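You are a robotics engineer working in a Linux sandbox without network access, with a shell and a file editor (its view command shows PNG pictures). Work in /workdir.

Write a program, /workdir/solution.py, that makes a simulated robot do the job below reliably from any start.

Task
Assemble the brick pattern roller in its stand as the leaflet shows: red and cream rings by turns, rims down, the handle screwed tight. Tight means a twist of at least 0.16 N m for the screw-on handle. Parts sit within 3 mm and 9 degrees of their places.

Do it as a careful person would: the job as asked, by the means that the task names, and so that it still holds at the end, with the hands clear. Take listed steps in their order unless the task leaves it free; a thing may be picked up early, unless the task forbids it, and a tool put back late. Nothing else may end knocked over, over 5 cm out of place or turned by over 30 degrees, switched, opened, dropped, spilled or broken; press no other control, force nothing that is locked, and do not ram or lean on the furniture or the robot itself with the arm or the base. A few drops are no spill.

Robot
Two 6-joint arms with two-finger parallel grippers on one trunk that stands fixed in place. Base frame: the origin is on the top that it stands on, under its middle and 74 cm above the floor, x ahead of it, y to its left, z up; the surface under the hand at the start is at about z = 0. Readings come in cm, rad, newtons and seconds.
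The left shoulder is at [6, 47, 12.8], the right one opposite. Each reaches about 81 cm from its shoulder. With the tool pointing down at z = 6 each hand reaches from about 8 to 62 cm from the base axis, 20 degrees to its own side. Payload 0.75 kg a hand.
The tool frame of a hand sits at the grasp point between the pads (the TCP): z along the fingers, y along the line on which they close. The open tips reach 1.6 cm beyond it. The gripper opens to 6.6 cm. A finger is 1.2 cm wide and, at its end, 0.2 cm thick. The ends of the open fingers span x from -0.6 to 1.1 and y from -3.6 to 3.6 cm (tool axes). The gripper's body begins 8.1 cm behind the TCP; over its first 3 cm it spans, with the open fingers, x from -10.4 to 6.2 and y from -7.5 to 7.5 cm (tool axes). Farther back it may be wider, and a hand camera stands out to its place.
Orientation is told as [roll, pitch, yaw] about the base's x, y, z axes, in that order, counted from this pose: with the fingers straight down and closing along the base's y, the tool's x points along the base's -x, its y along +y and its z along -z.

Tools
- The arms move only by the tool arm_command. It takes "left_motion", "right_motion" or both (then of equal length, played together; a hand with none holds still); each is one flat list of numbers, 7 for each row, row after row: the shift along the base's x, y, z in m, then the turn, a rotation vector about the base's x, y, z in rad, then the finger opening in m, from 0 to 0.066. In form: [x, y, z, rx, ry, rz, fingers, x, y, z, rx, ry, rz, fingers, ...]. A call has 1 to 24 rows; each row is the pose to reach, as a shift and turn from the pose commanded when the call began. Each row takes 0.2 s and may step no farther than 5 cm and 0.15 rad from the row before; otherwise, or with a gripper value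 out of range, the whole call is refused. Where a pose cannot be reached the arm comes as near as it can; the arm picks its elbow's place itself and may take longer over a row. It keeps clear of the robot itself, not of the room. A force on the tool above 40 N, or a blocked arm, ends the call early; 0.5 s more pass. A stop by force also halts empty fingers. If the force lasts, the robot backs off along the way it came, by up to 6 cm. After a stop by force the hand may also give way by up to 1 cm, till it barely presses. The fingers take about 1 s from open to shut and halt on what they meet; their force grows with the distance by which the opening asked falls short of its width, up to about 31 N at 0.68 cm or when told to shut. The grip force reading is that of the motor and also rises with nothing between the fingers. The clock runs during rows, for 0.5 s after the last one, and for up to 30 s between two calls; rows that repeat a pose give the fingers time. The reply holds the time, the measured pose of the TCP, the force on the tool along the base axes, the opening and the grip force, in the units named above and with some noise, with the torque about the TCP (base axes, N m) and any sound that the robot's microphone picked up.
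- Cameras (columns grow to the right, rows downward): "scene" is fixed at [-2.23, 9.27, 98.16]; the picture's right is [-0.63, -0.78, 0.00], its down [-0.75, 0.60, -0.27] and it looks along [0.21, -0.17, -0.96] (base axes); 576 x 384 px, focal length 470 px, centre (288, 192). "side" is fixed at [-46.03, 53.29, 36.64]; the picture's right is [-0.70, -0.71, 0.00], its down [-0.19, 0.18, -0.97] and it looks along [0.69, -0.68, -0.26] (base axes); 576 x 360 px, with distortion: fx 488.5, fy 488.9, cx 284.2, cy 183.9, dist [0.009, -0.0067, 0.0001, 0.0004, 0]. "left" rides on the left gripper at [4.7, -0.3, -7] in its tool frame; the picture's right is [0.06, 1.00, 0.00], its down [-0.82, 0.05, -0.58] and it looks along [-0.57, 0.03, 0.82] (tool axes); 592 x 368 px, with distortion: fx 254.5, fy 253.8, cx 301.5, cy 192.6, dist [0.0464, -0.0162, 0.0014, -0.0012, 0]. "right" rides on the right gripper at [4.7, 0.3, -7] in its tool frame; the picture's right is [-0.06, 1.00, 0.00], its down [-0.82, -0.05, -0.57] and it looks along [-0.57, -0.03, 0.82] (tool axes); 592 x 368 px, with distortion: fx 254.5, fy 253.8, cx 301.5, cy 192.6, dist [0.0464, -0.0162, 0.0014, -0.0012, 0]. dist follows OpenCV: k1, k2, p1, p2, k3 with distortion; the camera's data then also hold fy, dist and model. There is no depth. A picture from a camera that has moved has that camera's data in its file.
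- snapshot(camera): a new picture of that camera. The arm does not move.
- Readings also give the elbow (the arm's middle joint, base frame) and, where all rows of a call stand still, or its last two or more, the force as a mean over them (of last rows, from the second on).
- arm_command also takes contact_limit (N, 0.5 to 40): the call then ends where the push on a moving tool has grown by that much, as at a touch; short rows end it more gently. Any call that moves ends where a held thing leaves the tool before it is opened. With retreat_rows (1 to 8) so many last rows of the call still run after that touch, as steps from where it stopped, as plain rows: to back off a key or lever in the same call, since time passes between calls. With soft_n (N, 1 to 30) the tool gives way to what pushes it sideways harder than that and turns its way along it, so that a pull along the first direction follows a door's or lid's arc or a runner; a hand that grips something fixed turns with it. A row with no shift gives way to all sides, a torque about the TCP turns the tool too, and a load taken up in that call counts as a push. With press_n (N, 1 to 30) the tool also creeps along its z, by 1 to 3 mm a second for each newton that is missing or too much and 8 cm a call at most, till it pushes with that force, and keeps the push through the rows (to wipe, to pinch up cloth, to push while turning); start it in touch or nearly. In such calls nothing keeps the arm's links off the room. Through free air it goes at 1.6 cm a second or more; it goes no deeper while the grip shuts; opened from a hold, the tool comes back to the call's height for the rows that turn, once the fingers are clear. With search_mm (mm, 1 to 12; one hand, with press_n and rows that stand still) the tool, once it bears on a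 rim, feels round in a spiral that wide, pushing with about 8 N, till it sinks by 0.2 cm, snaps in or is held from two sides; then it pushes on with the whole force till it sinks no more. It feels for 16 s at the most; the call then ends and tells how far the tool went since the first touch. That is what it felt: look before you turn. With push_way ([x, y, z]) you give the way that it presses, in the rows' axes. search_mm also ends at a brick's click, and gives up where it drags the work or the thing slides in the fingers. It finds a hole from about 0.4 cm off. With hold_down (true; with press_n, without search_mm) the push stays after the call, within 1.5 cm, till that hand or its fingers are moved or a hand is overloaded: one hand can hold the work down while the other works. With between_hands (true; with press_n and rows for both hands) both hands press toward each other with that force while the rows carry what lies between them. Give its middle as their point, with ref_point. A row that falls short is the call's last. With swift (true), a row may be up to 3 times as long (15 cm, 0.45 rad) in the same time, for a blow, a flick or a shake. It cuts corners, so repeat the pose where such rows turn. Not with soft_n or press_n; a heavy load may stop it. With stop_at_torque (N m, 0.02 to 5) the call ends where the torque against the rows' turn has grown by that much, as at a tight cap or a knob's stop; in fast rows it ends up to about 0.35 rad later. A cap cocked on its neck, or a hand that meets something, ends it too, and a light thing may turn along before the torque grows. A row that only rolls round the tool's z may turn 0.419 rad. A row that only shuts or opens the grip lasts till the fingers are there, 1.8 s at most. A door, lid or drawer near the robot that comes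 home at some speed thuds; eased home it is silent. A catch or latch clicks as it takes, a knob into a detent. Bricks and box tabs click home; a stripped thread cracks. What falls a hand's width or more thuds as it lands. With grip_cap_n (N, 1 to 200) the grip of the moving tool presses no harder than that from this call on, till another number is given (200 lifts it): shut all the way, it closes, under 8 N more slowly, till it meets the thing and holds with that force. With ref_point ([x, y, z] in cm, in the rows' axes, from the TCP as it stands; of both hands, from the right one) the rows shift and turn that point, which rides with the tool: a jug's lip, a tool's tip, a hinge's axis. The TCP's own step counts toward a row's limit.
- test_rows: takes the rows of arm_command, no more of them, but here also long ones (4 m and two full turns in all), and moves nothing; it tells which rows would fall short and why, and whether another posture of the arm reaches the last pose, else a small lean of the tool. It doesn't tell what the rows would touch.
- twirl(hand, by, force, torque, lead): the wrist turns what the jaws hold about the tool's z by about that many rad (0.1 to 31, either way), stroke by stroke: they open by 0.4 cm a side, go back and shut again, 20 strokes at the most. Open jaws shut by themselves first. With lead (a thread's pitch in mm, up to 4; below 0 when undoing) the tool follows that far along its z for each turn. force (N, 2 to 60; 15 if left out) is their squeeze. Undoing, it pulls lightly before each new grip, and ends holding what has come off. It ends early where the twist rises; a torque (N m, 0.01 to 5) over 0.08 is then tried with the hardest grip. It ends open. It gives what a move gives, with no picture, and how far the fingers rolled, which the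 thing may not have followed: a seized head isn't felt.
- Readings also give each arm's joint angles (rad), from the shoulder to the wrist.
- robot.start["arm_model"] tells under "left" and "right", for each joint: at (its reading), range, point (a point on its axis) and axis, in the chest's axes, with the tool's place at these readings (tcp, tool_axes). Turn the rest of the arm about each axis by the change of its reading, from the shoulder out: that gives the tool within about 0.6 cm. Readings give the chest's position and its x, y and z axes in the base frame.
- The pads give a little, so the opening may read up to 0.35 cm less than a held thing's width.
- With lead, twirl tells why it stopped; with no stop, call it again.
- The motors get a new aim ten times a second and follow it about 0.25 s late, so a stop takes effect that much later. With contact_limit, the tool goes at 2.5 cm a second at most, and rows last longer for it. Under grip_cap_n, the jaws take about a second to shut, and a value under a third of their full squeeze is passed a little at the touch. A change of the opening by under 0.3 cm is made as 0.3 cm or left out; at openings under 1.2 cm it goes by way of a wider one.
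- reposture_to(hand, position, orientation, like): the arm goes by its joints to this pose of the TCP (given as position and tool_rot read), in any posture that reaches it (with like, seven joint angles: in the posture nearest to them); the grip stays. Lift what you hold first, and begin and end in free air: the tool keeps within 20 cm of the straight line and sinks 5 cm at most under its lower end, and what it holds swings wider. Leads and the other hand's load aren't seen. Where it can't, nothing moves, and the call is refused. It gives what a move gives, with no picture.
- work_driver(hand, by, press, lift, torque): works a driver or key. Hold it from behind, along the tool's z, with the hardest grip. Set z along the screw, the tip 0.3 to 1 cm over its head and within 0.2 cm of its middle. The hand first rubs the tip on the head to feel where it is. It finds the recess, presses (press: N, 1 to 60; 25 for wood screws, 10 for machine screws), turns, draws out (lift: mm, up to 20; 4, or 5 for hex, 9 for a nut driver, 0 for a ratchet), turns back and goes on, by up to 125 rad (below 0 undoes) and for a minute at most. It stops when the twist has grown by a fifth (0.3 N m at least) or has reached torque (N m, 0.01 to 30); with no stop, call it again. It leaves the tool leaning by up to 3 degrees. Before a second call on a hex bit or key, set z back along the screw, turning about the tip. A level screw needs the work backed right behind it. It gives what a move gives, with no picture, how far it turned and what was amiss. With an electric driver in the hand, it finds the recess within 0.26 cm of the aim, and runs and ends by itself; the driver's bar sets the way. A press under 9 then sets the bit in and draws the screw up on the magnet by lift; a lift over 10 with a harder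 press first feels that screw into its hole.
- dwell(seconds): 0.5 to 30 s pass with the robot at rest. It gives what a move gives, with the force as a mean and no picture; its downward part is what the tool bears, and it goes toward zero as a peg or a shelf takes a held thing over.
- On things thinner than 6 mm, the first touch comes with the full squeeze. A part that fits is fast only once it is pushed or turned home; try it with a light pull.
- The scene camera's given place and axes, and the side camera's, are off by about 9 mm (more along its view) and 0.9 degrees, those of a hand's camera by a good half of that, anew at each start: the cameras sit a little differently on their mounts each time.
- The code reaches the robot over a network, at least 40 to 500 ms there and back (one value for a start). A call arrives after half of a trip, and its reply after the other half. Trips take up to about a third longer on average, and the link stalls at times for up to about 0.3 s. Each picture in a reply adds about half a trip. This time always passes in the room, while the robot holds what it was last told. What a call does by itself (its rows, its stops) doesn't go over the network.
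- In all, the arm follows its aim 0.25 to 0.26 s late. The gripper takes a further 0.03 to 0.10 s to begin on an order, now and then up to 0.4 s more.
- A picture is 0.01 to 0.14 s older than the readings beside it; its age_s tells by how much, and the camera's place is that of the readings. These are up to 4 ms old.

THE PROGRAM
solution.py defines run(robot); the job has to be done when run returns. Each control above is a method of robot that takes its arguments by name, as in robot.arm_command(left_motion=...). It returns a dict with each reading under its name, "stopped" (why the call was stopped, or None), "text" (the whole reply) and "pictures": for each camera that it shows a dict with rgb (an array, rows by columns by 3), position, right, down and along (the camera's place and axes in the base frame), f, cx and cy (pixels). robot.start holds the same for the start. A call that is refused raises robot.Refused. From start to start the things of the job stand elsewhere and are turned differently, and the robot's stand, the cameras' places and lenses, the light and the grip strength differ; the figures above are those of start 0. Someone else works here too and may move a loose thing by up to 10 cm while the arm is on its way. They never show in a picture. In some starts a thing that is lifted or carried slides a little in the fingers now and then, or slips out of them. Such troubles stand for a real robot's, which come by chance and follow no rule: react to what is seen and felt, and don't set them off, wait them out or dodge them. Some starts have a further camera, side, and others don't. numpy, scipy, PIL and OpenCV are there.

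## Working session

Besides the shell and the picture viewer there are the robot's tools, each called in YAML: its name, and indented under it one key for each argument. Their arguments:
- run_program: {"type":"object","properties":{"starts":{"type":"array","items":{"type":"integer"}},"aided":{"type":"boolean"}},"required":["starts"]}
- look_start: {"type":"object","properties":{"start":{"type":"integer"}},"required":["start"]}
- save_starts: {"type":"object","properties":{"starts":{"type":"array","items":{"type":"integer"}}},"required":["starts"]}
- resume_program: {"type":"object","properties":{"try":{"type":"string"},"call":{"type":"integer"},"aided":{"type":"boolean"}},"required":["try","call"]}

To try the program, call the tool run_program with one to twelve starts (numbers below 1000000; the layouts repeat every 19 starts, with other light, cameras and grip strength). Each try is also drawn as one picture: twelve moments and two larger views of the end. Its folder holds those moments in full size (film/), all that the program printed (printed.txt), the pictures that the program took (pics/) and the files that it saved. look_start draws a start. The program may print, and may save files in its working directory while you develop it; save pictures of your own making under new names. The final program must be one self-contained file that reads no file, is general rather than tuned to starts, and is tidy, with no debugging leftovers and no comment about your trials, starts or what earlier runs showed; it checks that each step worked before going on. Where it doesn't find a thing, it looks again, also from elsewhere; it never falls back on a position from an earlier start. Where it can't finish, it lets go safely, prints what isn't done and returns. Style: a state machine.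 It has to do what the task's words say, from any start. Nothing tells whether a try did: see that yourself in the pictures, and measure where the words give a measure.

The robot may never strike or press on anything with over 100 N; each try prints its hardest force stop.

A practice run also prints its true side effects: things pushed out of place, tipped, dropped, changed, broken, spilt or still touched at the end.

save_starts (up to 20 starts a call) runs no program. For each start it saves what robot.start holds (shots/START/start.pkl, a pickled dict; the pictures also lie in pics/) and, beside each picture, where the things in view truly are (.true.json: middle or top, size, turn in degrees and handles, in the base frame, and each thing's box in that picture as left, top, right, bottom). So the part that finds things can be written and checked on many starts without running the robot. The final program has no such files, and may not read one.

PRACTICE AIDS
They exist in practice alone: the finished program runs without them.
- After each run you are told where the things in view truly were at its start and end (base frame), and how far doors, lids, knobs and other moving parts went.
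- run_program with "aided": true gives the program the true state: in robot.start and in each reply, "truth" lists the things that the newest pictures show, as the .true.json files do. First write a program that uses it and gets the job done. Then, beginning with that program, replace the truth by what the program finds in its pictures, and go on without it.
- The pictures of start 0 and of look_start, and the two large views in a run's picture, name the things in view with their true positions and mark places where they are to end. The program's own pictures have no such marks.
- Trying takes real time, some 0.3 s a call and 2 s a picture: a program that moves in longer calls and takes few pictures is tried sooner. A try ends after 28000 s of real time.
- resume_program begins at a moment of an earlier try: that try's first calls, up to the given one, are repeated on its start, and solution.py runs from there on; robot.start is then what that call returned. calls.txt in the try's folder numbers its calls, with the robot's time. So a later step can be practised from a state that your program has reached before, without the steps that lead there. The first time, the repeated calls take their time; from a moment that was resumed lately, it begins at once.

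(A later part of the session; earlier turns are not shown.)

run_program:
  starts: [5033,5034,5035,5036,5037,5038,5039,5040,5041,5042,5043,5044]
  aided: false

```text
start 5033: the program ran to its end; ended at 1118 s after 653 calls; force stops 0; side effects: none; picture: runs/058_start5033/film.png
truly, at the start (base frame, cm): roller stand middle [17.4, -4.2, 2.5], turned -95.0 degrees; roller axle middle [38.6, -19.4, 6.1], turned -2.0 degrees; end disc middle [11.5, -19.0, 1.3], turned -90.0 degrees; red pattern ring middle [5.8, 22.2, 1.2], turned 100.0 degrees; cream pattern ring middle [20.9, 16.0, 1.4], turned 114.0 degrees; red pattern ring middle [10.8, 13.9, 1.4], turned 39.0 degrees; cream pattern ring middle [27.6, 25.4, 1.4], turned 99.0 degrees; red pattern ring middle [20.2, 27.1, 1.1], turned 60.0 degrees; cream pattern ring middle [28.0, 12.0, 1.4], turned -90.0 degrees; end disc middle [25.5, -19.0, 1.3], turned -90.0 degrees; screw-on handle middle [11.5, -28.0, 3.6], turned -90.0 degrees; roller leaflet middle [47.6, -9.3, 13.3], turned -91.0 degrees; axle parts board middle [19.5, -23.5, 1.9], turned -90.0 degrees; ring parts board middle [19.5, 16.5, 0.4], turned -90.0 degrees; grey trial tile middle [51.0, -41.5, 0.4], turned -99.0 degrees
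truly, at the end (base frame, cm): roller stand middle [17.4, -4.2, 2.5], turned -95.0 degrees; roller axle middle [17.4, -4.2, 9.1], turned 173.0 degrees; end disc middle [17.4, -4.2, 15.1], turned -101.0 degrees; red pattern ring middle [17.4, -4.2, 13.0], turned 170.0 degrees; cream pattern ring middle [17.4, -4.2, 14.1], turned 169.0 degrees; red pattern ring middle [17.4, -4.2, 10.8], turned 81.0 degrees; cream pattern ring middle [17.4, -4.2, 9.7], turned 81.0 degrees; red pattern ring middle [17.4, -4.2, 8.6], turned 171.0 degrees; cream pattern ring middle [17.4, -4.2, 11.9], turned -100.0 degrees; end disc middle [17.4, -4.2, 7.6], turned 172.0 degrees; screw-on handle middle [17.4, -4.2, 18.3], turned -15.0 degrees; axle parts board middle [19.5, -23.5, 1.9], turned -90.0 degrees; ring parts board middle [19.5, 16.5, 0.4], turned -90.0 degrees; roller leaflet middle [47.7, -9.3, 13.3], turned -91.0 degrees; sealed plaster tub middle [48.5, 56.5, 6.4], turned -75.0 degrees
The roller is assembled, and its handle is tightened to 0.33 N m.

start 5034: the program ran to its end; ended at 968 s after 667 calls; force stops 0; side effects: none; picture: runs/058_start5034/film.png
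truly, at the start (base frame, cm): roller stand middle [16.7, 2.2, 2.5], turned -89.0 degrees; roller axle middle [25.5, -22.5, 8.3], turned -90.0 degrees; end disc middle [33.3, -13.3, 1.1], turned 0.0 degrees; red pattern ring middle [7.4, 25.9, 1.4], turned -180.0 degrees; cream pattern ring middle [23.0, 20.3, 1.4], turned -40.0 degrees; red pattern ring middle [11.0, 17.0, 1.4], turned -90.0 degrees; cream pattern ring middle [27.0, 31.3, 1.3], turned 71.0 degrees; red pattern ring middle [19.3, 28.8, 1.4], turned 72.0 degrees; cream pattern ring middle [32.4, 16.9, 1.4], turned 176.0 degrees; end disc middle [25.5, -14.0, 1.3], turned -90.0 degrees; screw-on handle middle [11.5, -23.0, 3.6], turned -90.0 degrees; roller leaflet middle [47.9, 0.0, 13.3], turned -88.0 degrees; ring parts board middle [19.5, 21.5, 0.4], turned -90.0 degrees; axle parts board middle [19.5, -18.5, 1.9], turned -90.0 degrees; sealed plaster tub middle [48.5, 61.5, 6.4], turned -75.0 degrees; grey trial tile middle [51.0, -36.5, 0.4], turned -99.0 degrees
truly, at the end (base frame, cm): roller stand middle [16.7, 2.2, 2.5], turned -89.0 degrees; roller axle middle [16.7, 2.2, 9.1], turned -1.0 degrees; end disc middle [16.7, 2.2, 15.1], turned 174.0 degrees; red pattern ring middle [16.7, 2.2, 10.8], turned 177.0 degrees; cream pattern ring middle [16.7, 2.2, 11.9], turned 86.0 degrees; red pattern ring middle [16.7, 2.2, 13.0], turned -94.0 degrees; cream pattern ring middle [16.7, 2.2, 9.7], turned 177.0 degrees; red pattern ring middle [16.7, 2.2, 8.6], turned 87.0 degrees; cream pattern ring middle [16.7, 2.2, 14.1], turned -95.0 degrees; end disc middle [16.7, 2.2, 7.6], turned -92.0 degrees; screw-on handle middle [16.7, 2.2, 18.3], turned -50.0 degrees; ring parts board middle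 [19.5, 21.5, 0.4], turned -90.0 degrees; axle parts board middle [19.4, -18.5, 1.9], turned -90.0 degrees; sealed plaster tub middle [48.5, 61.5, 6.4], turned -75.0 degrees; grey trial tile middle [51.0, -36.5, 0.4], turned -99.0 degrees; red trial tile middle [51.0, -53.5, 0.4], turned -84.0 degrees
The roller is assembled, and its handle is tightened to 0.35 N m.

start 5035: the program ran to its end; ended at 1183 s after 678 calls; force stops 0; side effects: none; picture: runs/058_start5035/film.png
truly, at the start (base frame, cm): roller stand middle [17.3, -2.1, 2.5], turned -89.0 degrees; roller axle middle [25.5, -27.5, 8.3], turned -90.0 degrees; end disc middle [11.5, -19.0, 1.3], turned -90.0 degrees; red pattern ring middle [11.0, 21.0, 1.4], turned -90.0 degrees; cream pattern ring middle [17.7, 12.0, 1.4], turned 1.0 degrees; red pattern ring middle [8.7, 13.3, 1.4], turned 76.0 degrees; cream pattern ring middle [28.0, 21.0, 1.4], turned -90.0 degrees; red pattern ring middle [20.9, 24.8, 1.4], turned -85.0 degrees; cream pattern ring middle [26.3, 12.9, 1.4], turned -59.0 degrees; end disc middle [25.5, -19.0, 1.3], turned -90.0 degrees; screw-on handle middle [11.5, -28.0, 3.6], turned -90.0 degrees; roller leaflet middle [46.6, -9.7, 13.3], turned -89.0 degrees; axle parts board middle [19.5, -23.5, 1.9], turned -90.0 degrees; ring parts board middle [19.5, 16.5, 0.4], turned -90.0 degrees; grey trial tile middle [51.0, -41.5, 0.4], turned -99.0 degrees
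truly, at the end (base frame, cm): roller stand middle [17.3, -2.1, 2.5], turned -89.0 degrees; roller axle middle [17.3, -2.1, 9.1], turned -1.0 degrees; end disc middle [17.3, -2.1, 7.6], turned 178.0 degrees; red pattern ring middle [17.3, -2.1, 10.8], turned -93.0 degrees; cream pattern ring middle [17.3, -2.1, 14.1], turned 86.0 degrees; red pattern ring middle [17.3, -2.1, 13.0], turned 86.0 degrees; cream pattern ring middle [17.3, -2.1, 11.9], turned -93.0 degrees; red pattern ring middle [17.3, -2.1, 8.6], turned -92.0 degrees; cream pattern ring middle [17.3, -2.1, 9.7], turned -2.0 degrees; end disc middle [17.3, -2.1, 15.1], turned 175.0 degrees; screw-on handle middle [17.3, -2.1, 18.3], turned -13.0 degrees; axle parts board middle [19.4, -23.5, 1.9], turned -90.0 degrees; sealed plaster tub middle [48.5, 56.5, 6.4], turned -75.0 degrees; grey trial tile middle [51.0, -41.5, 0.4], turned -99.0 degrees; ring parts board middle [19.5, 16.5, 0.4], turned -90.0 degrees; red trial tile middle [51.0, -58.5, 0.4], turned -84.0 degrees
The roller is assembled, and its handle is tightened to 0.31 N m.

start 5036: the program ran to its end; ended at 1053 s after 763 calls; force stops 0; side effects: none; picture: runs/058_start5036/film.png
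truly, at the start (base frame, cm): roller stand middle [17.5, -2.0, 2.5], turned -97.0 degrees; roller axle middle [43.8, -21.1, 1.4], turned -73.0 degrees; end disc middle [11.5, -19.0, 1.3], turned -90.0 degrees; red pattern ring middle [11.2, 22.1, 1.4], turned -90.0 degrees; cream pattern ring middle [18.1, 14.4, 1.4], turned 76.0 degrees; red pattern ring middle [11.1, 13.1, 1.4], turned -90.0 degrees; cream pattern ring middle [31.2, 23.1, 1.4], turned -78.0 degrees; red pattern ring middle [19.7, 22.1, 1.4], turned -90.0 degrees; cream pattern ring middle [33.3, 11.1, 1.2], turned 60.0 degrees; end disc middle [25.5, -19.0, 1.3], turned -90.0 degrees; screw-on handle middle [11.5, -28.0, 3.6], turned -90.0 degrees; roller leaflet middle [48.6, 1.3, 13.3], turned -90.0 degrees; ring parts board middle [19.7, 17.6, 0.4], turned -90.0 degrees; axle parts board middle [19.5, -23.5, 1.9], turned -90.0 degrees; grey trial tile middle [51.0, -41.5, 0.4], turned -99.0 degrees
truly, at the end (base frame, cm): roller stand middle [17.5, -2.0, 2.5], turned -97.0 degrees; roller axle middle [17.5, -2.0, 9.1], turned 81.0 degrees; end disc middle [17.5, -2.0, 7.6], turned -99.0 degrees; red pattern ring middle [17.5, -2.0, 13.0], turned -102.0 degrees; cream pattern ring middle [17.5, -2.0, 14.1], turned 78.0 degrees; red pattern ring middle [17.5, -2.0, 10.8], turned -101.0 degrees; cream pattern ring middle [17.5, -2.0, 11.9], turned -101.0 degrees; red pattern ring middle [17.5, -2.0, 8.6], turned -100.0 degrees; cream pattern ring middle [17.5, -2.0, 9.7], turned -100.0 degrees; end disc middle [17.5, -2.0, 15.1], turned 167.0 degrees; screw-on handle middle [17.5, -2.0, 18.3], turned 70.0 degrees; axle parts board middle [19.5, -23.5, 1.9], turned -90.0 degrees; ring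 parts board middle [19.6, 17.6, 0.4], turned -90.0 degrees; grey trial tile middle [51.0, -41.5, 0.4], turned -99.0 degrees; red trial tile middle [51.0, -58.5, 0.4], turned -84.0 degrees
Setback: the axle lay awkwardly.
Setback: the axle did not go on.
Setback: the axle did not go on.
The roller is assembled, and its handle is tightened to 0.32 N m.

start 5037: the program ran to its end; ended at 871 s after 644 calls; force stops 0; side effects: none; picture: runs/058_start5037/film.png
truly, at the start (base frame, cm): roller stand middle [28.5, -9.1, 2.5], turned -82.0 degrees; roller axle middle [35.5, -32.5, 8.3], turned -90.0 degrees; end disc middle [21.5, -24.0, 1.3], turned -90.0 degrees; red pattern ring middle [16.6, 16.8, 1.4], turned 90.0 degrees; cream pattern ring middle [29.5, 7.0, 1.4], turned -90.0 degrees; red pattern ring middle [21.0, 7.0, 1.4], turned -90.0 degrees; cream pattern ring middle [38.0, 16.0, 1.4], turned -90.0 degrees; red pattern ring middle [29.2, 19.3, 1.4], turned 170.0 degrees; cream pattern ring middle [39.1, 8.5, 1.4], turned 108.0 degrees; end disc middle [35.5, -24.0, 1.3], turned -90.0 degrees; screw-on handle middle [21.5, -33.0, 3.6], turned -90.0 degrees; ring parts board middle [29.5, 11.5, 0.4], turned -90.0 degrees; axle parts board middle [29.5, -28.5, 1.9], turned -90.0 degrees; roller leaflet middle [57.1, -10.6, 13.3], turned -86.0 degrees; grey trial tile middle [61.0, -46.5, 0.4], turned -99.0 degrees
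truly, at the end (base frame, cm): roller stand middle [28.5, -9.1, 2.5], turned -83.0 degrees; roller axle middle [28.5, -9.1, 9.1], turned 5.0 degrees; end disc middle [28.5, -9.1, 15.1], turned -178.0 degrees; red pattern ring middle [28.5, -9.1, 10.8], turned -176.0 degrees; cream pattern ring middle [28.5, -9.1, 9.7], turned -86.0 degrees; red pattern ring middle [28.5, -9.1, 8.6], turned -176.0 degrees; cream pattern ring middle [28.5, -9.1, 14.1], turned 2.0 degrees; red pattern ring middle [28.5, -9.1, 13.0], turned -87.0 degrees; cream pattern ring middle [28.5, -9.1, 11.9], turned 93.0 degrees; end disc middle [28.5, -9.1, 7.6], turned 95.0 degrees; screw-on handle middle [28.5, -9.1, 18.3], turned 73.0 degrees; axle parts board middle [29.4, -28.5, 1.9], turned -90.0 degrees; ring parts board middle [29.3, 11.9, 0.4], turned -90.0 degrees; sealed plaster tub middle [58.5, 51.5, 6.4], turned -75.0 degrees
The roller is assembled, and its handle is tightened to 0.32 N m.

start 5038: the program ran to its end; ended at 1219 s after 762 calls; force stops 0; side effects: none; picture: runs/058_start5038/film.png
truly, at the start (base frame, cm): roller stand middle [14.4, 3.8, 2.5], turned -88.0 degrees; roller axle middle [20.5, -22.5, 8.3], turned -90.0 degrees; end disc middle [6.5, -14.0, 1.3], turned -90.0 degrees; red pattern ring middle [6.7, 24.1, 1.4], turned 31.0 degrees; cream pattern ring middle [14.5, 17.0, 1.4], turned -90.0 degrees; red pattern ring middle [6.0, 17.0, 1.4], turned -90.0 degrees; cream pattern ring middle [27.8, 31.9, 1.1], turned 89.0 degrees; red pattern ring middle [14.1, 30.9, 1.4], turned -69.0 degrees; cream pattern ring middle [22.8, 21.5, 1.4], turned -174.0 degrees; end disc middle [20.5, -14.0, 1.3], turned -90.0 degrees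; screw-on handle middle [6.5, -23.0, 3.6], turned -90.0 degrees; roller leaflet middle [40.1, 2.4, 13.3], turned -89.0 degrees; axle parts board middle [14.5, -18.5, 1.9], turned -90.0 degrees; ring parts board middle [14.5, 21.5, 0.4], turned -90.0 degrees; grey trial tile middle [46.0, -36.5, 0.4], turned -99.0 degrees; sealed plaster tub middle [43.5, 61.5, 6.4], turned -75.0 degrees
truly, at the end (base frame, cm): roller stand middle [14.4, 3.8, 2.5], turned -88.0 degrees; roller axle middle [14.4, 3.8, 9.1], turned -90.0 degrees; end disc middle [14.4, 3.8, 15.1], turned -95.0 degrees; red pattern ring middle [14.4, 3.8, 10.8], turned -3.0 degrees; cream pattern ring middle [14.4, 3.7, 14.1], turned -93.0 degrees; red pattern ring middle [14.4, 3.8, 13.0], turned -4.0 degrees; cream pattern ring middle [14.4, 3.7, 9.7], turned 178.0 degrees; red pattern ring middle [14.4, 3.8, 8.6], turned -1.0 degrees; cream pattern ring middle [14.4, 3.7, 11.9], turned -93.0 degrees; end disc middle [14.4, 3.8, 7.6], turned -91.0 degrees; screw-on handle middle [14.4, 3.8, 18.3], turned -46.0 degrees; sealed plaster tub middle [43.5, 61.5, 6.4], turned -75.0 degrees; grey trial tile middle [46.0, -36.5, 0.4], turned -99.0 degrees; red trial tile middle [46.0, -53.5, 0.4], turned -84.0 degrees; ring parts board middle [14.5, 21.6, 0.4], turned -90.0 degrees; axle parts board middle [14.5, -18.5, 1.9], turned -90.0 degrees
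Setback: the fingers did not get round the red ring.
Setback: the red ring is not as it was seen.
The roller is assembled, and its handle is tightened to 0.37 N m.

start 5039: the program ran to its end; ended at 945 s after 673 calls; force stops 0; side effects: none; picture: runs/058_start5039/film.png
truly, at the start (base frame, cm): roller stand middle [21.4, -8.2, 2.5], turned -79.0 degrees; roller axle middle [44.5, -22.2, 5.7], turned -175.0 degrees; end disc middle [38.6, -30.4, 1.0], turned -177.0 degrees; red pattern ring middle [13.9, 16.0, 1.4], turned 135.0 degrees; cream pattern ring middle [24.5, 7.0, 1.4], turned -90.0 degrees; red pattern ring middle [16.0, 7.0, 1.4], turned -90.0 degrees; cream pattern ring middle [38.1, 10.6, 1.2], turned -91.0 degrees; red pattern ring middle [24.4, 17.2, 1.4], turned -27.0 degrees; cream pattern ring middle [30.8, 8.6, 1.4], turned 82.0 degrees; end disc middle [30.5, -24.0, 1.3], turned -90.0 degrees; screw-on handle middle [16.5, -33.0, 3.6], turned -90.0 degrees; ring parts board middle [24.5, 11.5, 0.4], turned -90.0 degrees; roller leaflet middle [53.7, -5.8, 13.3], turned -89.0 degrees; axle parts board middle [24.5, -28.5, 1.9], turned -90.0 degrees
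truly, at the end (base frame, cm): roller stand middle [21.4, -8.2, 2.5], turned -79.0 degrees; roller axle middle [21.4, -8.2, 9.1], turned -81.0 degrees; end disc middle [21.4, -8.2, 7.6], turned -82.0 degrees; red pattern ring middle [21.4, -8.2, 13.0], turned -174.0 degrees; cream pattern ring middle [21.4, -8.2, 11.9], turned -84.0 degrees; red pattern ring middle [21.4, -8.2, 10.8], turned 7.0 degrees; cream pattern ring middle [21.4, -8.2, 9.7], turned -172.0 degrees; red pattern ring middle [21.4, -8.2, 8.6], turned 8.0 degrees; cream pattern ring middle [21.4, -8.2, 14.1], turned 95.0 degrees; end disc middle [21.4, -8.2, 15.1], turned 4.0 degrees; screw-on handle middle [21.4, -8.2, 18.3], turned 27.0 degrees; axle parts board middle [24.5, -28.5, 1.9], turned -90.0 degrees; ring parts board middle [24.5, 11.5, 0.4], turned -90.0 degrees; grey trial tile middle [56.0, -46.5, 0.4], turned -99.0 degrees
Setback: the axle did not go on.
Setback: the cream ring is not as it was seen.
The roller is assembled, and its handle is tightened to 0.35 N m.

start 5040: the program ran to its end; ended at 947 s after 644 calls; force stops 0; side effects: none; picture: runs/058_start5040/film.png
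truly, at the start (base frame, cm): roller stand middle [22.1, -2.8, 2.5], turned -96.0 degrees; roller axle middle [43.6, -17.9, 5.8], turned 0.0 degrees; end disc middle [16.5, -19.0, 1.3], turned -90.0 degrees; red pattern ring middle [16.4, 19.3, 1.4], turned -109.0 degrees; cream pattern ring middle [24.5, 12.0, 1.4], turned -90.0 degrees; red pattern ring middle [16.0, 12.0, 1.4], turned -90.0 degrees; cream pattern ring middle [34.3, 22.8, 1.4], turned -139.0 degrees; red pattern ring middle [25.1, 26.2, 1.3], turned 141.0 degrees; cream pattern ring middle [33.0, 12.0, 1.4], turned -90.0 degrees; end disc middle [30.5, -19.0, 1.3], turned -90.0 degrees; screw-on handle middle [16.5, -28.0, 3.6], turned -90.0 degrees; axle parts board middle [24.5, -23.5, 1.9], turned -90.0 degrees; roller leaflet middle [53.5, -5.8, 13.3], turned -91.0 degrees; ring parts board middle [24.5, 16.5, 0.4], turned -90.0 degrees; grey trial tile middle [56.0, -41.5, 0.4], turned -99.0 degrees
truly, at the end (base frame, cm): roller stand middle [22.1, -2.8, 2.5], turned -96.0 degrees; roller axle middle [22.1, -2.8, 9.1], turned 173.0 degrees; end disc middle [22.1, -2.8, 15.1], turned 168.0 degrees; red pattern ring middle [22.1, -2.8, 13.0], turned -100.0 degrees; cream pattern ring middle [22.1, -2.8, 11.9], turned -100.0 degrees; red pattern ring middle [22.1, -2.8, 10.8], turned -100.0 degrees; cream pattern ring middle [22.1, -2.8, 9.7], turned 81.0 degrees; red pattern ring middle [22.1, -2.8, 8.6], turned -98.0 degrees; cream pattern ring middle [22.1, -2.8, 14.1], turned 169.0 degrees; end disc middle [22.1, -2.8, 7.6], turned -98.0 degrees; screw-on handle middle [22.1, -2.8, 18.3], turned 40.0 degrees; axle parts board middle [24.5, -23.5, 1.9], turned -90.0 degrees; sealed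 plaster tub middle [53.5, 56.5, 6.4], turned -75.0 degrees; ring parts board middle [24.6, 16.4, 0.4], turned -90.0 degrees; grey trial tile middle [56.0, -41.5, 0.4], turned -99.0 degrees
The roller is assembled, and its handle is tightened to 0.32 N m.

start 5041: the program ran to its end; ended at 1141 s after 682 calls; force stops 0; side effects: none; picture: runs/058_start5041/film.png
truly, at the start (base frame, cm): roller stand middle [17.4, -5.5, 2.5], turned -90.0 degrees; roller axle middle [39.0, -18.1, 6.1], turned 88.0 degrees; end disc middle [33.2, -24.9, 1.1], turned 93.0 degrees; red pattern ring middle [6.2, 21.6, 1.3], turned -157.0 degrees; cream pattern ring middle [18.2, 12.5, 1.4], turned 103.0 degrees; red pattern ring middle [8.0, 12.5, 1.4], turned 171.0 degrees; cream pattern ring middle [28.0, 21.0, 1.4], turned -90.0 degrees; red pattern ring middle [18.4, 24.7, 1.4], turned 6.0 degrees; cream pattern ring middle [30.8, 12.8, 1.4], turned 60.0 degrees; end disc middle [25.5, -19.0, 1.3], turned -90.0 degrees; screw-on handle middle [11.5, -28.0, 3.6], turned -90.0 degrees; roller leaflet middle [47.6, -3.5, 13.3], turned -90.0 degrees; ring parts board middle [19.5, 16.5, 0.4], turned -90.0 degrees; axle parts board middle [19.5, -23.5, 1.9], turned -90.0 degrees; grey trial tile middle [51.0, -41.5, 0.4], turned -99.0 degrees; red trial tile middle [51.0, -58.5, 0.4], turned -84.0 degrees
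truly, at the end (base frame, cm): roller stand middle [17.4, -5.5, 2.5], turned -90.0 degrees; roller axle middle [17.4, -5.5, 9.1], turned -92.0 degrees; end disc middle [17.3, -5.5, 7.6], turned 178.0 degrees; red pattern ring middle [17.4, -5.5, 13.0], turned -94.0 degrees; cream pattern ring middle [17.4, -5.5, 11.9], turned 176.0 degrees; red pattern ring middle [17.4, -5.5, 10.8], turned 176.0 degrees; cream pattern ring middle [17.4, -5.5, 9.7], turned -93.0 degrees; red pattern ring middle [17.4, -5.5, 8.6], turned -3.0 degrees; cream pattern ring middle [17.4, -5.5, 14.1], turned 85.0 degrees; end disc middle [17.4, -5.5, 15.1], turned -96.0 degrees; screw-on handle middle [17.4, -5.5, 18.3], turned -31.0 degrees; axle parts board middle [19.5, -23.5, 1.9], turned -90.0 degrees; sealed plaster tub middle [48.5, 56.5, 6.4], turned -75.0 degrees; grey trial tile middle [51.0, -41.5, 0.4], turned -99.0 degrees; ring parts board middle [19.5, 16.5, 0.4], turned -90.0 degrees; red trial tile middle [51.0, -58.5, 0.4], turned -84.0 degrees
The roller is assembled, and its handle is tightened to 0.31 N m.

start 5042: the program ran to its end; ended at 1256 s after 698 calls; force stops 0; side effects: none; picture: runs/058_start5042/film.png
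truly, at the start (base frame, cm): roller stand middle [22.2, 3.0, 2.5], turned -83.0 degrees; roller axle middle [37.1, -24.8, 8.1], turned 13.0 degrees; end disc middle [16.5, -14.0, 1.3], turned -90.0 degrees; red pattern ring middle [12.8, 26.6, 1.4], turned -137.0 degrees; cream pattern ring middle [25.4, 19.1, 1.4], turned -122.0 degrees; red pattern ring middle [16.0, 17.0, 1.4], turned -90.0 degrees; cream pattern ring middle [37.9, 31.1, 1.1], turned -84.0 degrees; red pattern ring middle [23.0, 29.2, 1.4], turned -33.0 degrees; cream pattern ring middle [33.0, 17.0, 1.4], turned -90.0 degrees; end disc middle [30.5, -14.0, 1.3], turned -90.0 degrees; screw-on handle middle [16.5, -23.0, 3.6], turned -90.0 degrees; ring parts board middle [24.5, 21.5, 0.4], turned -90.0 degrees; axle parts board middle [24.5, -18.5, 1.9], turned -90.0 degrees; roller leaflet middle [52.1, -2.4, 13.3], turned -90.0 degrees
truly, at the end (base frame, cm): roller stand middle [22.2, 3.0, 2.5], turned -83.0 degrees; roller axle middle [22.2, 3.0, 9.1], turned 94.0 degrees; end disc middle [22.2, 3.0, 15.1], turned -89.0 degrees; red pattern ring middle [22.2, 3.0, 10.8], turned -177.0 degrees; cream pattern ring middle [22.2, 3.0, 14.1], turned -88.0 degrees; red pattern ring middle [22.2, 3.0, 13.0], turned -88.0 degrees; cream pattern ring middle [22.2, 3.0, 9.7], turned 93.0 degrees; red pattern ring middle [22.2, 3.0, 8.6], turned 4.0 degrees; cream pattern ring middle [22.2, 3.0, 11.9], turned -178.0 degrees; end disc middle [22.2, 3.0, 7.6], turned -177.0 degrees; screw-on handle middle [22.2, 3.0, 18.3], turned 23.0 degrees; ring parts board middle [24.5, 21.5, 0.4], turned -90.0 degrees; axle parts board middle [24.5, -18.5, 1.9], turned -90.0 degrees; sealed plaster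 tub middle [53.5, 61.5, 6.4], turned -75.0 degrees; grey trial tile middle [56.0, -36.5, 0.4], turned -99.0 degrees; red trial tile middle [56.0, -53.5, 0.4], turned -84.0 degrees
Setback: the end disc is not as it was seen.
The roller is assembled, and its handle is tightened to 0.33 N m.

start 5043: the program ran to its end; ended at 973 s after 683 calls; force stops 0; side effects: none; picture: runs/058_start5043/film.png
truly, at the start (base frame, cm): roller stand middle [21.6, -2.1, 2.5], turned -88.0 degrees; roller axle middle [49.3, -33.4, 1.3], turned -85.0 degrees; end disc middle [16.5, -19.0, 1.3], turned -90.0 degrees; red pattern ring middle [16.0, 21.0, 1.4], turned -90.0 degrees; cream pattern ring middle [24.5, 12.0, 1.4], turned -90.0 degrees; red pattern ring middle [17.5, 13.7, 1.4], turned 147.0 degrees; cream pattern ring middle [33.3, 18.7, 1.4], turned 56.0 degrees; red pattern ring middle [27.1, 26.9, 1.1], turned 164.0 degrees; cream pattern ring middle [33.0, 12.0, 1.4], turned -90.0 degrees; end disc middle [30.5, -19.0, 1.3], turned -90.0 degrees; screw-on handle middle [16.5, -28.0, 3.6], turned -90.0 degrees; axle parts board middle [24.5, -23.5, 1.9], turned -90.0 degrees; ring parts board middle [24.5, 16.5, 0.4], turned -90.0 degrees; roller leaflet middle [52.4, -0.6, 13.3], turned -91.0 degrees; grey trial tile middle [56.0, -41.5, 0.4], turned -99.0 degrees
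truly, at the end (base frame, cm): roller stand middle [21.6, -2.1, 2.5], turned -88.0 degrees; roller axle middle [21.6, -2.1, 9.1], turned 0.0 degrees; end disc middle [21.6, -2.1, 15.1], turned 176.0 degrees; red pattern ring middle [21.6, -2.1, 13.0], turned -93.0 degrees; cream pattern ring middle [21.6, -2.1, 9.7], turned -92.0 degrees; red pattern ring middle [21.6, -2.1, 10.8], turned 178.0 degrees; cream pattern ring middle [21.6, -2.1, 14.1], turned -94.0 degrees; red pattern ring middle [21.6, -2.1, 8.6], turned -2.0 degrees; cream pattern ring middle [21.6, -2.1, 11.9], turned -93.0 degrees; end disc middle [21.6, -2.1, 7.6], turned -91.0 degrees; screw-on handle middle [21.6, -2.1, 18.3], turned 18.0 degrees; ring parts board middle [24.6, 16.6, 0.4], turned -90.0 degrees; axle parts board middle [24.5, -23.5, 1.9], turned -90.0 degrees; roller leaflet middle [52.4, -0.6, 13.3], turned -91.0 degrees; sealed plaster tub middle [53.5, 56.5, 6.4], turned -75.0 degrees
Setback: the axle lay awkwardly.
Setback: the end disc slipped out of the fingers.
The roller is assembled, and its handle is tightened to 0.33 N m.

start 5044: the program ran to its end; ended at 866 s after 655 calls; force stops 0; side effects: none; picture: runs/058_start5044/film.png
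truly, at the start (base frame, cm): roller stand middle [27.1, -4.0, 2.5], turned -94.0 degrees; roller axle middle [35.5, -27.5, 8.3], turned -90.0 degrees; end disc middle [21.5, -19.0, 1.3], turned -90.0 degrees; red pattern ring middle [24.8, 21.5, 1.4], turned 28.0 degrees; cream pattern ring middle [29.5, 12.0, 1.4], turned -90.0 degrees; red pattern ring middle [20.7, 13.5, 1.4], turned -177.0 degrees; cream pattern ring middle [41.2, 19.1, 1.4], turned 168.0 degrees; red pattern ring middle [33.9, 26.5, 1.2], turned 163.0 degrees; cream pattern ring middle [38.0, 12.0, 1.4], turned -90.0 degrees; end disc middle [35.5, -19.0, 1.3], turned -90.0 degrees; screw-on handle middle [21.5, -28.0, 3.6], turned -90.0 degrees; ring parts board middle [29.5, 16.5, 0.4], turned -90.0 degrees; axle parts board middle [29.5, -23.5, 1.9], turned -90.0 degrees; roller leaflet middle [58.3, -3.0, 13.3], turned -90.0 degrees
truly, at the end (base frame, cm): roller stand middle [27.1, -4.0, 2.5], turned -94.0 degrees; roller axle middle [27.1, -4.0, 9.1], turned -6.0 degrees; end disc middle [27.1, -4.0, 15.1], turned 170.0 degrees; red pattern ring middle [27.1, -4.0, 10.8], turned 82.0 degrees; cream pattern ring middle [27.1, -4.0, 11.9], turned -99.0 degrees; red pattern ring middle [27.1, -4.0, 13.0], turned -99.0 degrees; cream pattern ring middle [27.1, -4.0, 9.7], turned 172.0 degrees; red pattern ring middle [27.1, -4.0, 8.6], turned -7.0 degrees; cream pattern ring middle [27.1, -4.0, 14.1], turned -99.0 degrees; end disc middle [27.1, -4.0, 7.6], turned -95.0 degrees; screw-on handle middle [27.1, -4.0, 18.3], turned -19.0 degrees; axle parts board middle [29.5, -23.5, 1.9], turned -90.0 degrees; ring parts board middle [29.5, 16.5, 0.4], turned -90.0 degrees; sealed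 plaster tub middle [58.5, 56.5, 6.4], turned -75.0 degrees
Setback: the red ring slipped out of the fingers.
Setback: the red ring is stuck on its way.
The roller is assembled, and its handle is tightened to 0.32 N m.
```

```bash
cd /workdir && cat endshots.py && python endshots.py 058
```

```text
import sys,glob,cv2,numpy as np,os
run=sys.argv[1]
tiles=[]
for d in sorted(glob.glob(f'/workdir/runs/{run}_start*')):
    f=sorted(glob.glob(d+'/pics/*.png'),key=lambda p:int(os.path.basename(p).split('_')[0]))[-1]
    im=cv2.imread(f)
    b,g,r=[im[...,k].astype(float)+6 for k in range(3)]
    m=(np.log(r/g)>0.8)&(r>60)
    m[:, :150]=0; m[:,450:]=0
    ys,xs=np.nonzero(m)
    cx,cy=(int(np.median(xs)),int(np.median(ys))) if len(xs) else (296,150)
    p=cv2.copyMakeBorder(im,100,100,100,100,0)
    c=p[cy+100-95:cy+100+65,cx+100-50:cx+100+50]
    c=cv2.resize(c,None,fx=3,fy=3,interpolation=cv2.INTER_CUBIC)
    cv2.putText(c,d.split('start')[-1],(5,20),0,0.7,(0,255,255),2)
    tiles.append(c)
while len(tiles)%6: tiles.append(np.zeros_like(tiles[0]))
cv2.imwrite(f'/workdir/v/ends_{run}.png',np.vstack([np.hstack(tiles[k:k+6]) for k in range(0,len(tiles),6)]))
```

View /workdir/v/ends_058.png

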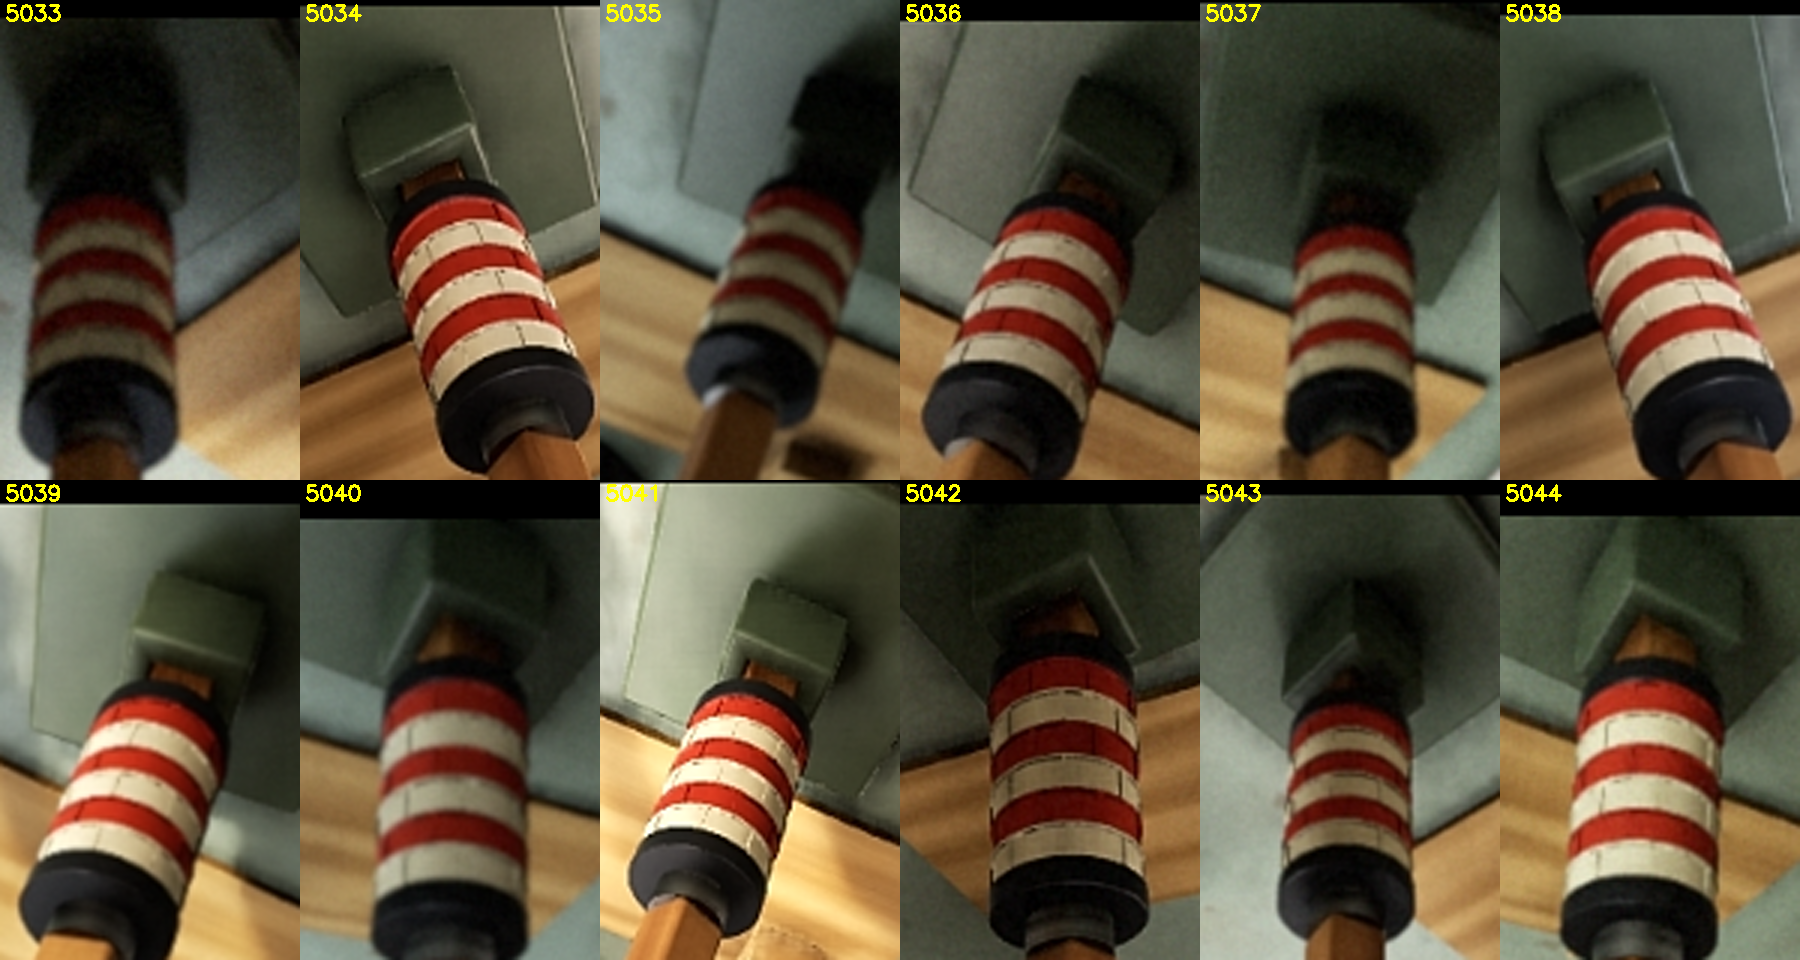

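```bash
cd /workdir && cat ck.py && cat t39.py && cat l.sh && ls runs/057_start6025 | head -30 && grep -n "TROUBLE" runs/057_start6025/log.txt | head -8
```

```text
"""load checkpoints offline"""
import os,sys,glob,json,re,numpy as np,importlib.util
from PIL import Image
os.makedirs('/tmp/ck',exist_ok=True); os.chdir('/tmp/ck')
sys.path.insert(0,'/workdir')
import solution as S
from solution import *
def load(run,n):
    u=S._U(open(f'/workdir/runs/{run}/ck{n:03d}.pkl','rb')); link=Link.__new__(Link); u.link=link
    job,state,calls,link.readings=u.load(); link.shot={}; S._job[0]=job
    return job,state
def snaps(run):
    calls=[int(l.split()[0]) for l in open(f'/workdir/runs/{run}/calls.txt') if 'snapshot' in l]
    pics=[p for p in sorted(glob.glob(f'/workdir/runs/{run}/pics/*.json'),key=lambda p:int(os.path.basename(p).split('_')[0])) if not os.path.basename(p).startswith('000') and 'true' not in p]
    assert len(calls)==len(pics),(len(calls),len(pics))
    return list(zip(calls,pics))
def read(f):
    j=json.load(open(f)); j['rgb']=np.array(Image.open(f[:-4]+'png'))[...,:3]; return j
def states(run):
    return [(m.group(1),int(m.group(2)),int(m.group(3))) for m in re.finditer(r'STATE (\w+) call (\d+) done (\d+)',open(f'/workdir/runs/{run}/log.txt').read())]
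def set_tool(arm,tool):
    q=arm.chain.posture(tool,arm.posture)-arm.offsets
    arm.link.readings[arm.side+'_joint angles']=list(np.insert(q,2,0))
def feed(job,f): job.link.picture=lambda camera: Picture(read(f))
out=[]
S.log=lambda *a: out.append(' '.join(str(x) for x in a))
S.show=lambda *a: None
import pickle
def round_pictures(run,k):
    """job after the k-th look_round, the hands' pictures of it, its scene picture and the first scene picture"""
    S_=snaps(run); ST=states(run)
    st=pickle.load(open(f'/workdir/runs/{run}/survey.pkl','rb'))['start']
    class L: readings=st
    fresh={s:Arm(L,s) for s in ('left','right')}
    first,last=ST[k][1],ST[k+1][1]
    job,_=load(run,last); pics=[]; scenes=[]
    for c,f in S_:
        if 'scene' in f and (not scenes or first<c<=last):
            p=Picture(read(f),120); p.pose=job.scene_pose; scenes.append(p)
        if first<c<=last and 'scene' not in f:
            arm=job.arms['right' in f]; p=Picture(read(f))
            q=arm.chain.solve(p.pose@inv(fresh[arm.side].mount))[0]
            tool=arm.chain.tool(q+arm.offsets); p.pose=tool@arm.mount
            for hull in Fingers(6.6).hulls(): p.block(carry(tool,hull),3)
            pics.append(p)
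    return job,pics,scenes[-1],scenes[0]
def rounds(run,done=None): return [k for k,(s,n,d) in enumerate(states(run)[:-1]) if s=='look_round' and done in (None,d)]
from ck import *
import sys
for run,kind,done in [('056_start%s'%a,HANDLE,9) for a in sys.argv[1:]]:
  j0,_=load(run,states(run)[1][1])
  for k in rounds(run,done)[:3]:
    job,pics,scene,first=round_pictures(run,k); sv=job.survey; w=job.world
    sv.reference=sv.unchanged=None; sv.world=j0.world; sv.remember(first); sv.world=w; sv.compare(scene)
    w.things=[t for t in w.things if t.kind is not kind]; out.clear()
    missing=sv.parts(pics[:18],[kind],WORK_AREA,9,0.8); n=len(missing)
    missing=sv.parts(pics,missing,WHOLE_TABLE,9,0.7)
    print(run,k,'missing',n,len(missing),'|'.join(o[6:] for o in out[:4]))
    for t in w.all(kind):
        P=job.planner.transfer(t,HOLDS[kind],job.routes()),job.planner.transfer(t,SHIFTING_HOLDS[kind])
        print('     plan',[(round(float(p.cost),1),p.arm.side,round(np.degrees(np.arccos(-p.hold[2,2])))) for p in P])
#!/bin/bash
# l.sh RUN from to [exclude-regex] [width]
awk -v a=$2 -v b=$3 '$1>=a && $1<=b' /workdir/runs/$1/log.txt | grep -v -E "head pan.*\]$" | grep -v -E "${4:-   miss |settle|travel|  pic }" | sed 's/  */ /g' | cut -c1-${5:-170} | head -${6:-60}
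calls.txt
ck000.pkl
ck045.pkl
ck053.pkl
ck057.pkl
ck059.pkl
ck062.pkl
ck067.pkl
ck1048.pkl
ck1052.pkl
ck1214.pkl
ck1218.pkl
ck1373.pkl
ck1377.pkl
ck1543.pkl
ck1547.pkl
ck164.pkl
ck168.pkl
ck1707.pkl
ck1711.pkl
ck1896.pkl
ck1900.pkl
ck2076.pkl
ck2080.pkl
ck2376.pkl
ck2381.pkl
ck2382.pkl
ck266.pkl
ck270.pkl
ck380.pkl
99:120 TROUBLE the axle slipped out of the fingers -> check
114:134 TROUBLE the axle is not to be seen on the work -> look_round
251:370 TROUBLE the axle is not to be seen on the work -> look_round
388:607 TROUBLE the axle is not to be seen on the work -> look_round
535:866 TROUBLE the axle is not to be seen on the work -> look_round
682:1124 TROUBLE the axle is not to be seen on the work -> look_round
847:1419 TROUBLE the axle is not to be seen on the work -> look_round
1018:1739 TROUBLE the axle is not to be seen on the work -> look_round
```

```bash
cd /workdir && python build.py && ./l.sh 057_start6025 134 372 "   miss |settle|travel|  pic " 200 60; ls runs/057_start6025/film; sed -n 1,60p src/kinds.py
```

```text
2152 lines
134 work 0.60 [-0.1 0.473 0.136 -0.018 -0.035 0.005]
134 check axle 0.60 0.43 0.33 [0.009 0.003 2.581] tilt 2.2
134 TROUBLE the axle is not to be seen on the work -> look_round
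134 STATE look_round call 67 done 0
144 board [(1.46, ([ 28.91, -28.27])), (1.13, ([28.763, 11.582])), (0.63, ([ 37.129, -28.34 ])), (0.37, ([ 19.796, -27.909])), (0.37, ([14.136, 12.086]))]
144 stand [(1.02, ([28.064, -8.985])), (0.77, ([ 28.389, -12.255])), (0.65, ([27.921, -4.264])), (0.66, ([-2.838, 12.089])), (0.49, ([23.959, -9.952]))]
144 leaflet [(2.29, ([ 54.294, -10.433, 13.208])), (0.99, ([73.181, -8.495, 13.543])), (0.95, ([ 51.419, -22.772, 13.264])), (0.94, ([ 66.824, -26.194, 13.558]))]
204 leaflet [(2.28, ([ 54.617, -10.723, 13.553])), (1.31, ([53.617, 3.545, 13.592])), (1.02, ([ 51.432, -23.38 , 13.318])), (0.78, ([50.251, 21.5 , 13.226]))]
204 holder [0.43, 0.16, 0.19, 0.1]
204 part * red ring 1.43 0.72 [16.4 17.2 0.8] 2
204 part red ring 1.42 0.72 [16.4 17.2 0.7] 2
204 part red ring 1.42 0.72 [16.4 17.2 0.8] 3
204 part * end disc 1.39 0.71 [ 35.2 -24. 0.9] 2
204 part * cream ring 1.38 0.63 [38. 16.1 1. ] 4
204 part * red ring 1.38 0.66 [29.2 19.6 0.9] 4
204 part red ring 1.37 0.66 [29.2 19.6 0.9] 5
204 part * red ring 1.32 0.61 [20.7 7.3 0.9] 2
204 part red ring 1.32 0.61 [20.7 7.3 0.9] 2
204 part * cream ring 1.30 0.58 [39. 8.6 0.9] 3
204 part * cream ring 1.30 0.57 [29.4 7.2 1. ] 4
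204 part * end disc 1.23 0.60 [ 22. -20.8 0.7] 4
204 part * handle 0.97 0.52 [ 21.4 -33.4 0.9] 2
204 part handle 0.92 0.48 [ 21.5 -33.4 1.1] 1
204 part handle 0.76 0.61 [ 56.4 -48.4 1.3] 84
329 STATE check call 164 done 0
365 work 0.66 [ 0.059 0.027 0.109 0.006 0.018 -0. ]
365 check axle 0.66 0.49 0.46 [ 0.019 -0.016 0.153] tilt 0.5
370 work 0.55 [-0.22 0.558 0.763 0.005 0.031 -0.015]
370 check axle 0.55 0.43 0.35 [0.011 0.022 3.28 ] tilt 2.1
370 TROUBLE the axle is not to be seen on the work -> look_round
370 STATE look_round call 168 done 0
00_0s.png
01_98s.png
02_286s.png
03_619s.png
04_1119s.png
05_1610s.png
06_2093s.png
07_3088s.png
08_3447s.png
09_3819s.png
10_4613s.png
11_5224s.png
from vision import *


class Kind:
    """What a sort of thing looks like. Its frame has z along its axis, from its foot; sizes are in cm."""

    def __init__(self, name, height, radius, shape, *pattern):
        self.name, self.height, self.radius, self.shape, self.pattern = name, height, radius, shape, Pattern(*pattern)

    def merit(self, support, pictures, pose, others):
        """How well edges and colours bear out a fit (0 to 2). The handle's ferrule mirrors what is round it and
        hardly shows, which is allowed for."""
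        return 1.5 * support + 0.5 * self.pattern.score(pictures, pose[None], 0.35, others)[0] + 0.1 * (self is HANDLE)


def washer(name, colour, side):
    """A flat round part with a square hole, from the profile of its side."""
    radius, height = side[-1]
    hole = [(1.2, height), (0.835, height, 0.7), (0.73, height - 0.13, 0.7), (0.73, 0.14), (0.835, 0, 0)]
    shape = Shape([(ROUND, [(0, 0)] + side + [(0, height)]), (SQUARE, hole)], bore=0.8)
    return Kind(name, height, max(side)[0], shape,
                loop_rows(radius - height / 2, height / 2, 0.57 * height, 0.6, colour, 12),
                loop_rows(0.9, height, 0, 0.5, colour, 4, -1))


RIM_DOWN = [(2.37, 0), (2.37, 0.12, 0), (2.25, 0.12, 0), (2.25, 1.1)]
RED_RING = washer("red ring", RED, RIM_DOWN)
CREAM_RING = washer("cream ring", CREAM, RIM_DOWN)
DISC = washer("end disc", BLACK, [(2.41, 0), (2.41, 0.9)])
WASHERS = (RED_RING, CREAM_RING, DISC)
RIM_UP = washer("ring", RED, [(2.25, 0), (2.25, 0.98, 0), (2.37, 0.98, 0), (2.37, 1.1)]).shape
OVERTURNED = frame(RED_RING.height * UP, DOWNWARD)

SOCKET_FLOOR, SOCKET_TOP, HOLDER_FLOOR, BOARD_TOP = 1.8, 5.0, 1.0, 0.8
COLLAR_TOP, SHAFT_TOP, STUD_FOOT = 5.5, 13.5, 13.75

STAND = Kind("stand", SOCKET_TOP, 9.2, Shape([(SQUARE, [
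    (0, 0), (6.44, 0, 0), (6.44, 1.2), (2.11, 1.2, 0), (2.11, SOCKET_TOP), (1.14, SOCKET_TOP),
    (1.1, SOCKET_TOP - 0.015, 0)])], 0.25),
    plate_rows(5.95, 5.95, 0.55, 0.6, 2.0, GREEN, 6))
AXLE = Kind("axle", 14.6, 1.5, Shape([
    (SQUARE, [(0, 0), (1.05, 0), (1.05, 5.0, 0)]),
    (ROUND, [(0, 5.0), (1.5, 5.0), (1.5, COLLAR_TOP), (0, COLLAR_TOP)]),
    (SQUARE, [(0, COLLAR_TOP), (0.7, COLLAR_TOP, 0), (0.7, SHAFT_TOP), (0.48, STUD_FOOT), (0, STUD_FOOT)]),
    (ROUND, [(0, STUD_FOOT), (0.38, STUD_FOOT, 0), (0.38, 14.6), (0, 14.6)])]),
    rod_rows(0.0, 5.0, 1.15, WOOD, 5), loop_rows(0.4, 0.6, 0.8, 0.8, WOOD, 4), rod_rows(5.5, 13.6, 0.8, STEEL, 4))
HANDLE = Kind("handle", 5.5, 1.45, Shape([
    (ROUND, [(0, 0), (1.35, 0), (1.35, 1.05), (0, 1.05)]),
    (SQUARE, [(0, 1.05), (1.06, 1.05), (1.06, 5.38), (0, 5.38)])]),
    rod_rows(1.2, 5.5, 1.15, WOOD, 3), rod_rows(0.0, 1.0, 1.3, STEEL, 1), loop_rows(0.4, 5.0, 0.8, 0.8, WOOD, 4))
BOARD = Kind("board", BOARD_TOP, 16.1, Shape([(SQUARE, [(0, 0), (9.5, 0, 0.3), (9.5, BOARD_TOP), (0, BOARD_TOP)])],
                                             0.4, 26 / 19),
             plate_rows(12.6, 9.1, 0.4, 0.45, 2.5, WOOD, 8))
HOLDER = Kind("holder", 3.8, 3.3, Shape([(SQUARE, [(0, BOARD_TOP), (2.29, BOARD_TOP), (2.29, 3.8), (0, 3.8)])], 0.3),
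              rod_rows(BOARD_TOP, 3.8, 2.5, WOOD, 2))
HOLDER_ON_BOARD = frame((6, -4, 0))
LEAFLET = Kind("leaflet", 0.0, 26.0, Shape([(SQUARE, [(0, -0.6), (15.2, -0.6, 0), (15.2, 0), (0, 0)])], 0.5, 21 / 15.2),
               plate_rows(21, 15.2, 0, 0, 0.7, WHITE, 10))
LEAFLET_ON_TABLE = frame((7.6, 0, 13.3), axes_from((-0.866, 0, 0.5), (0, -1, 0)))
```

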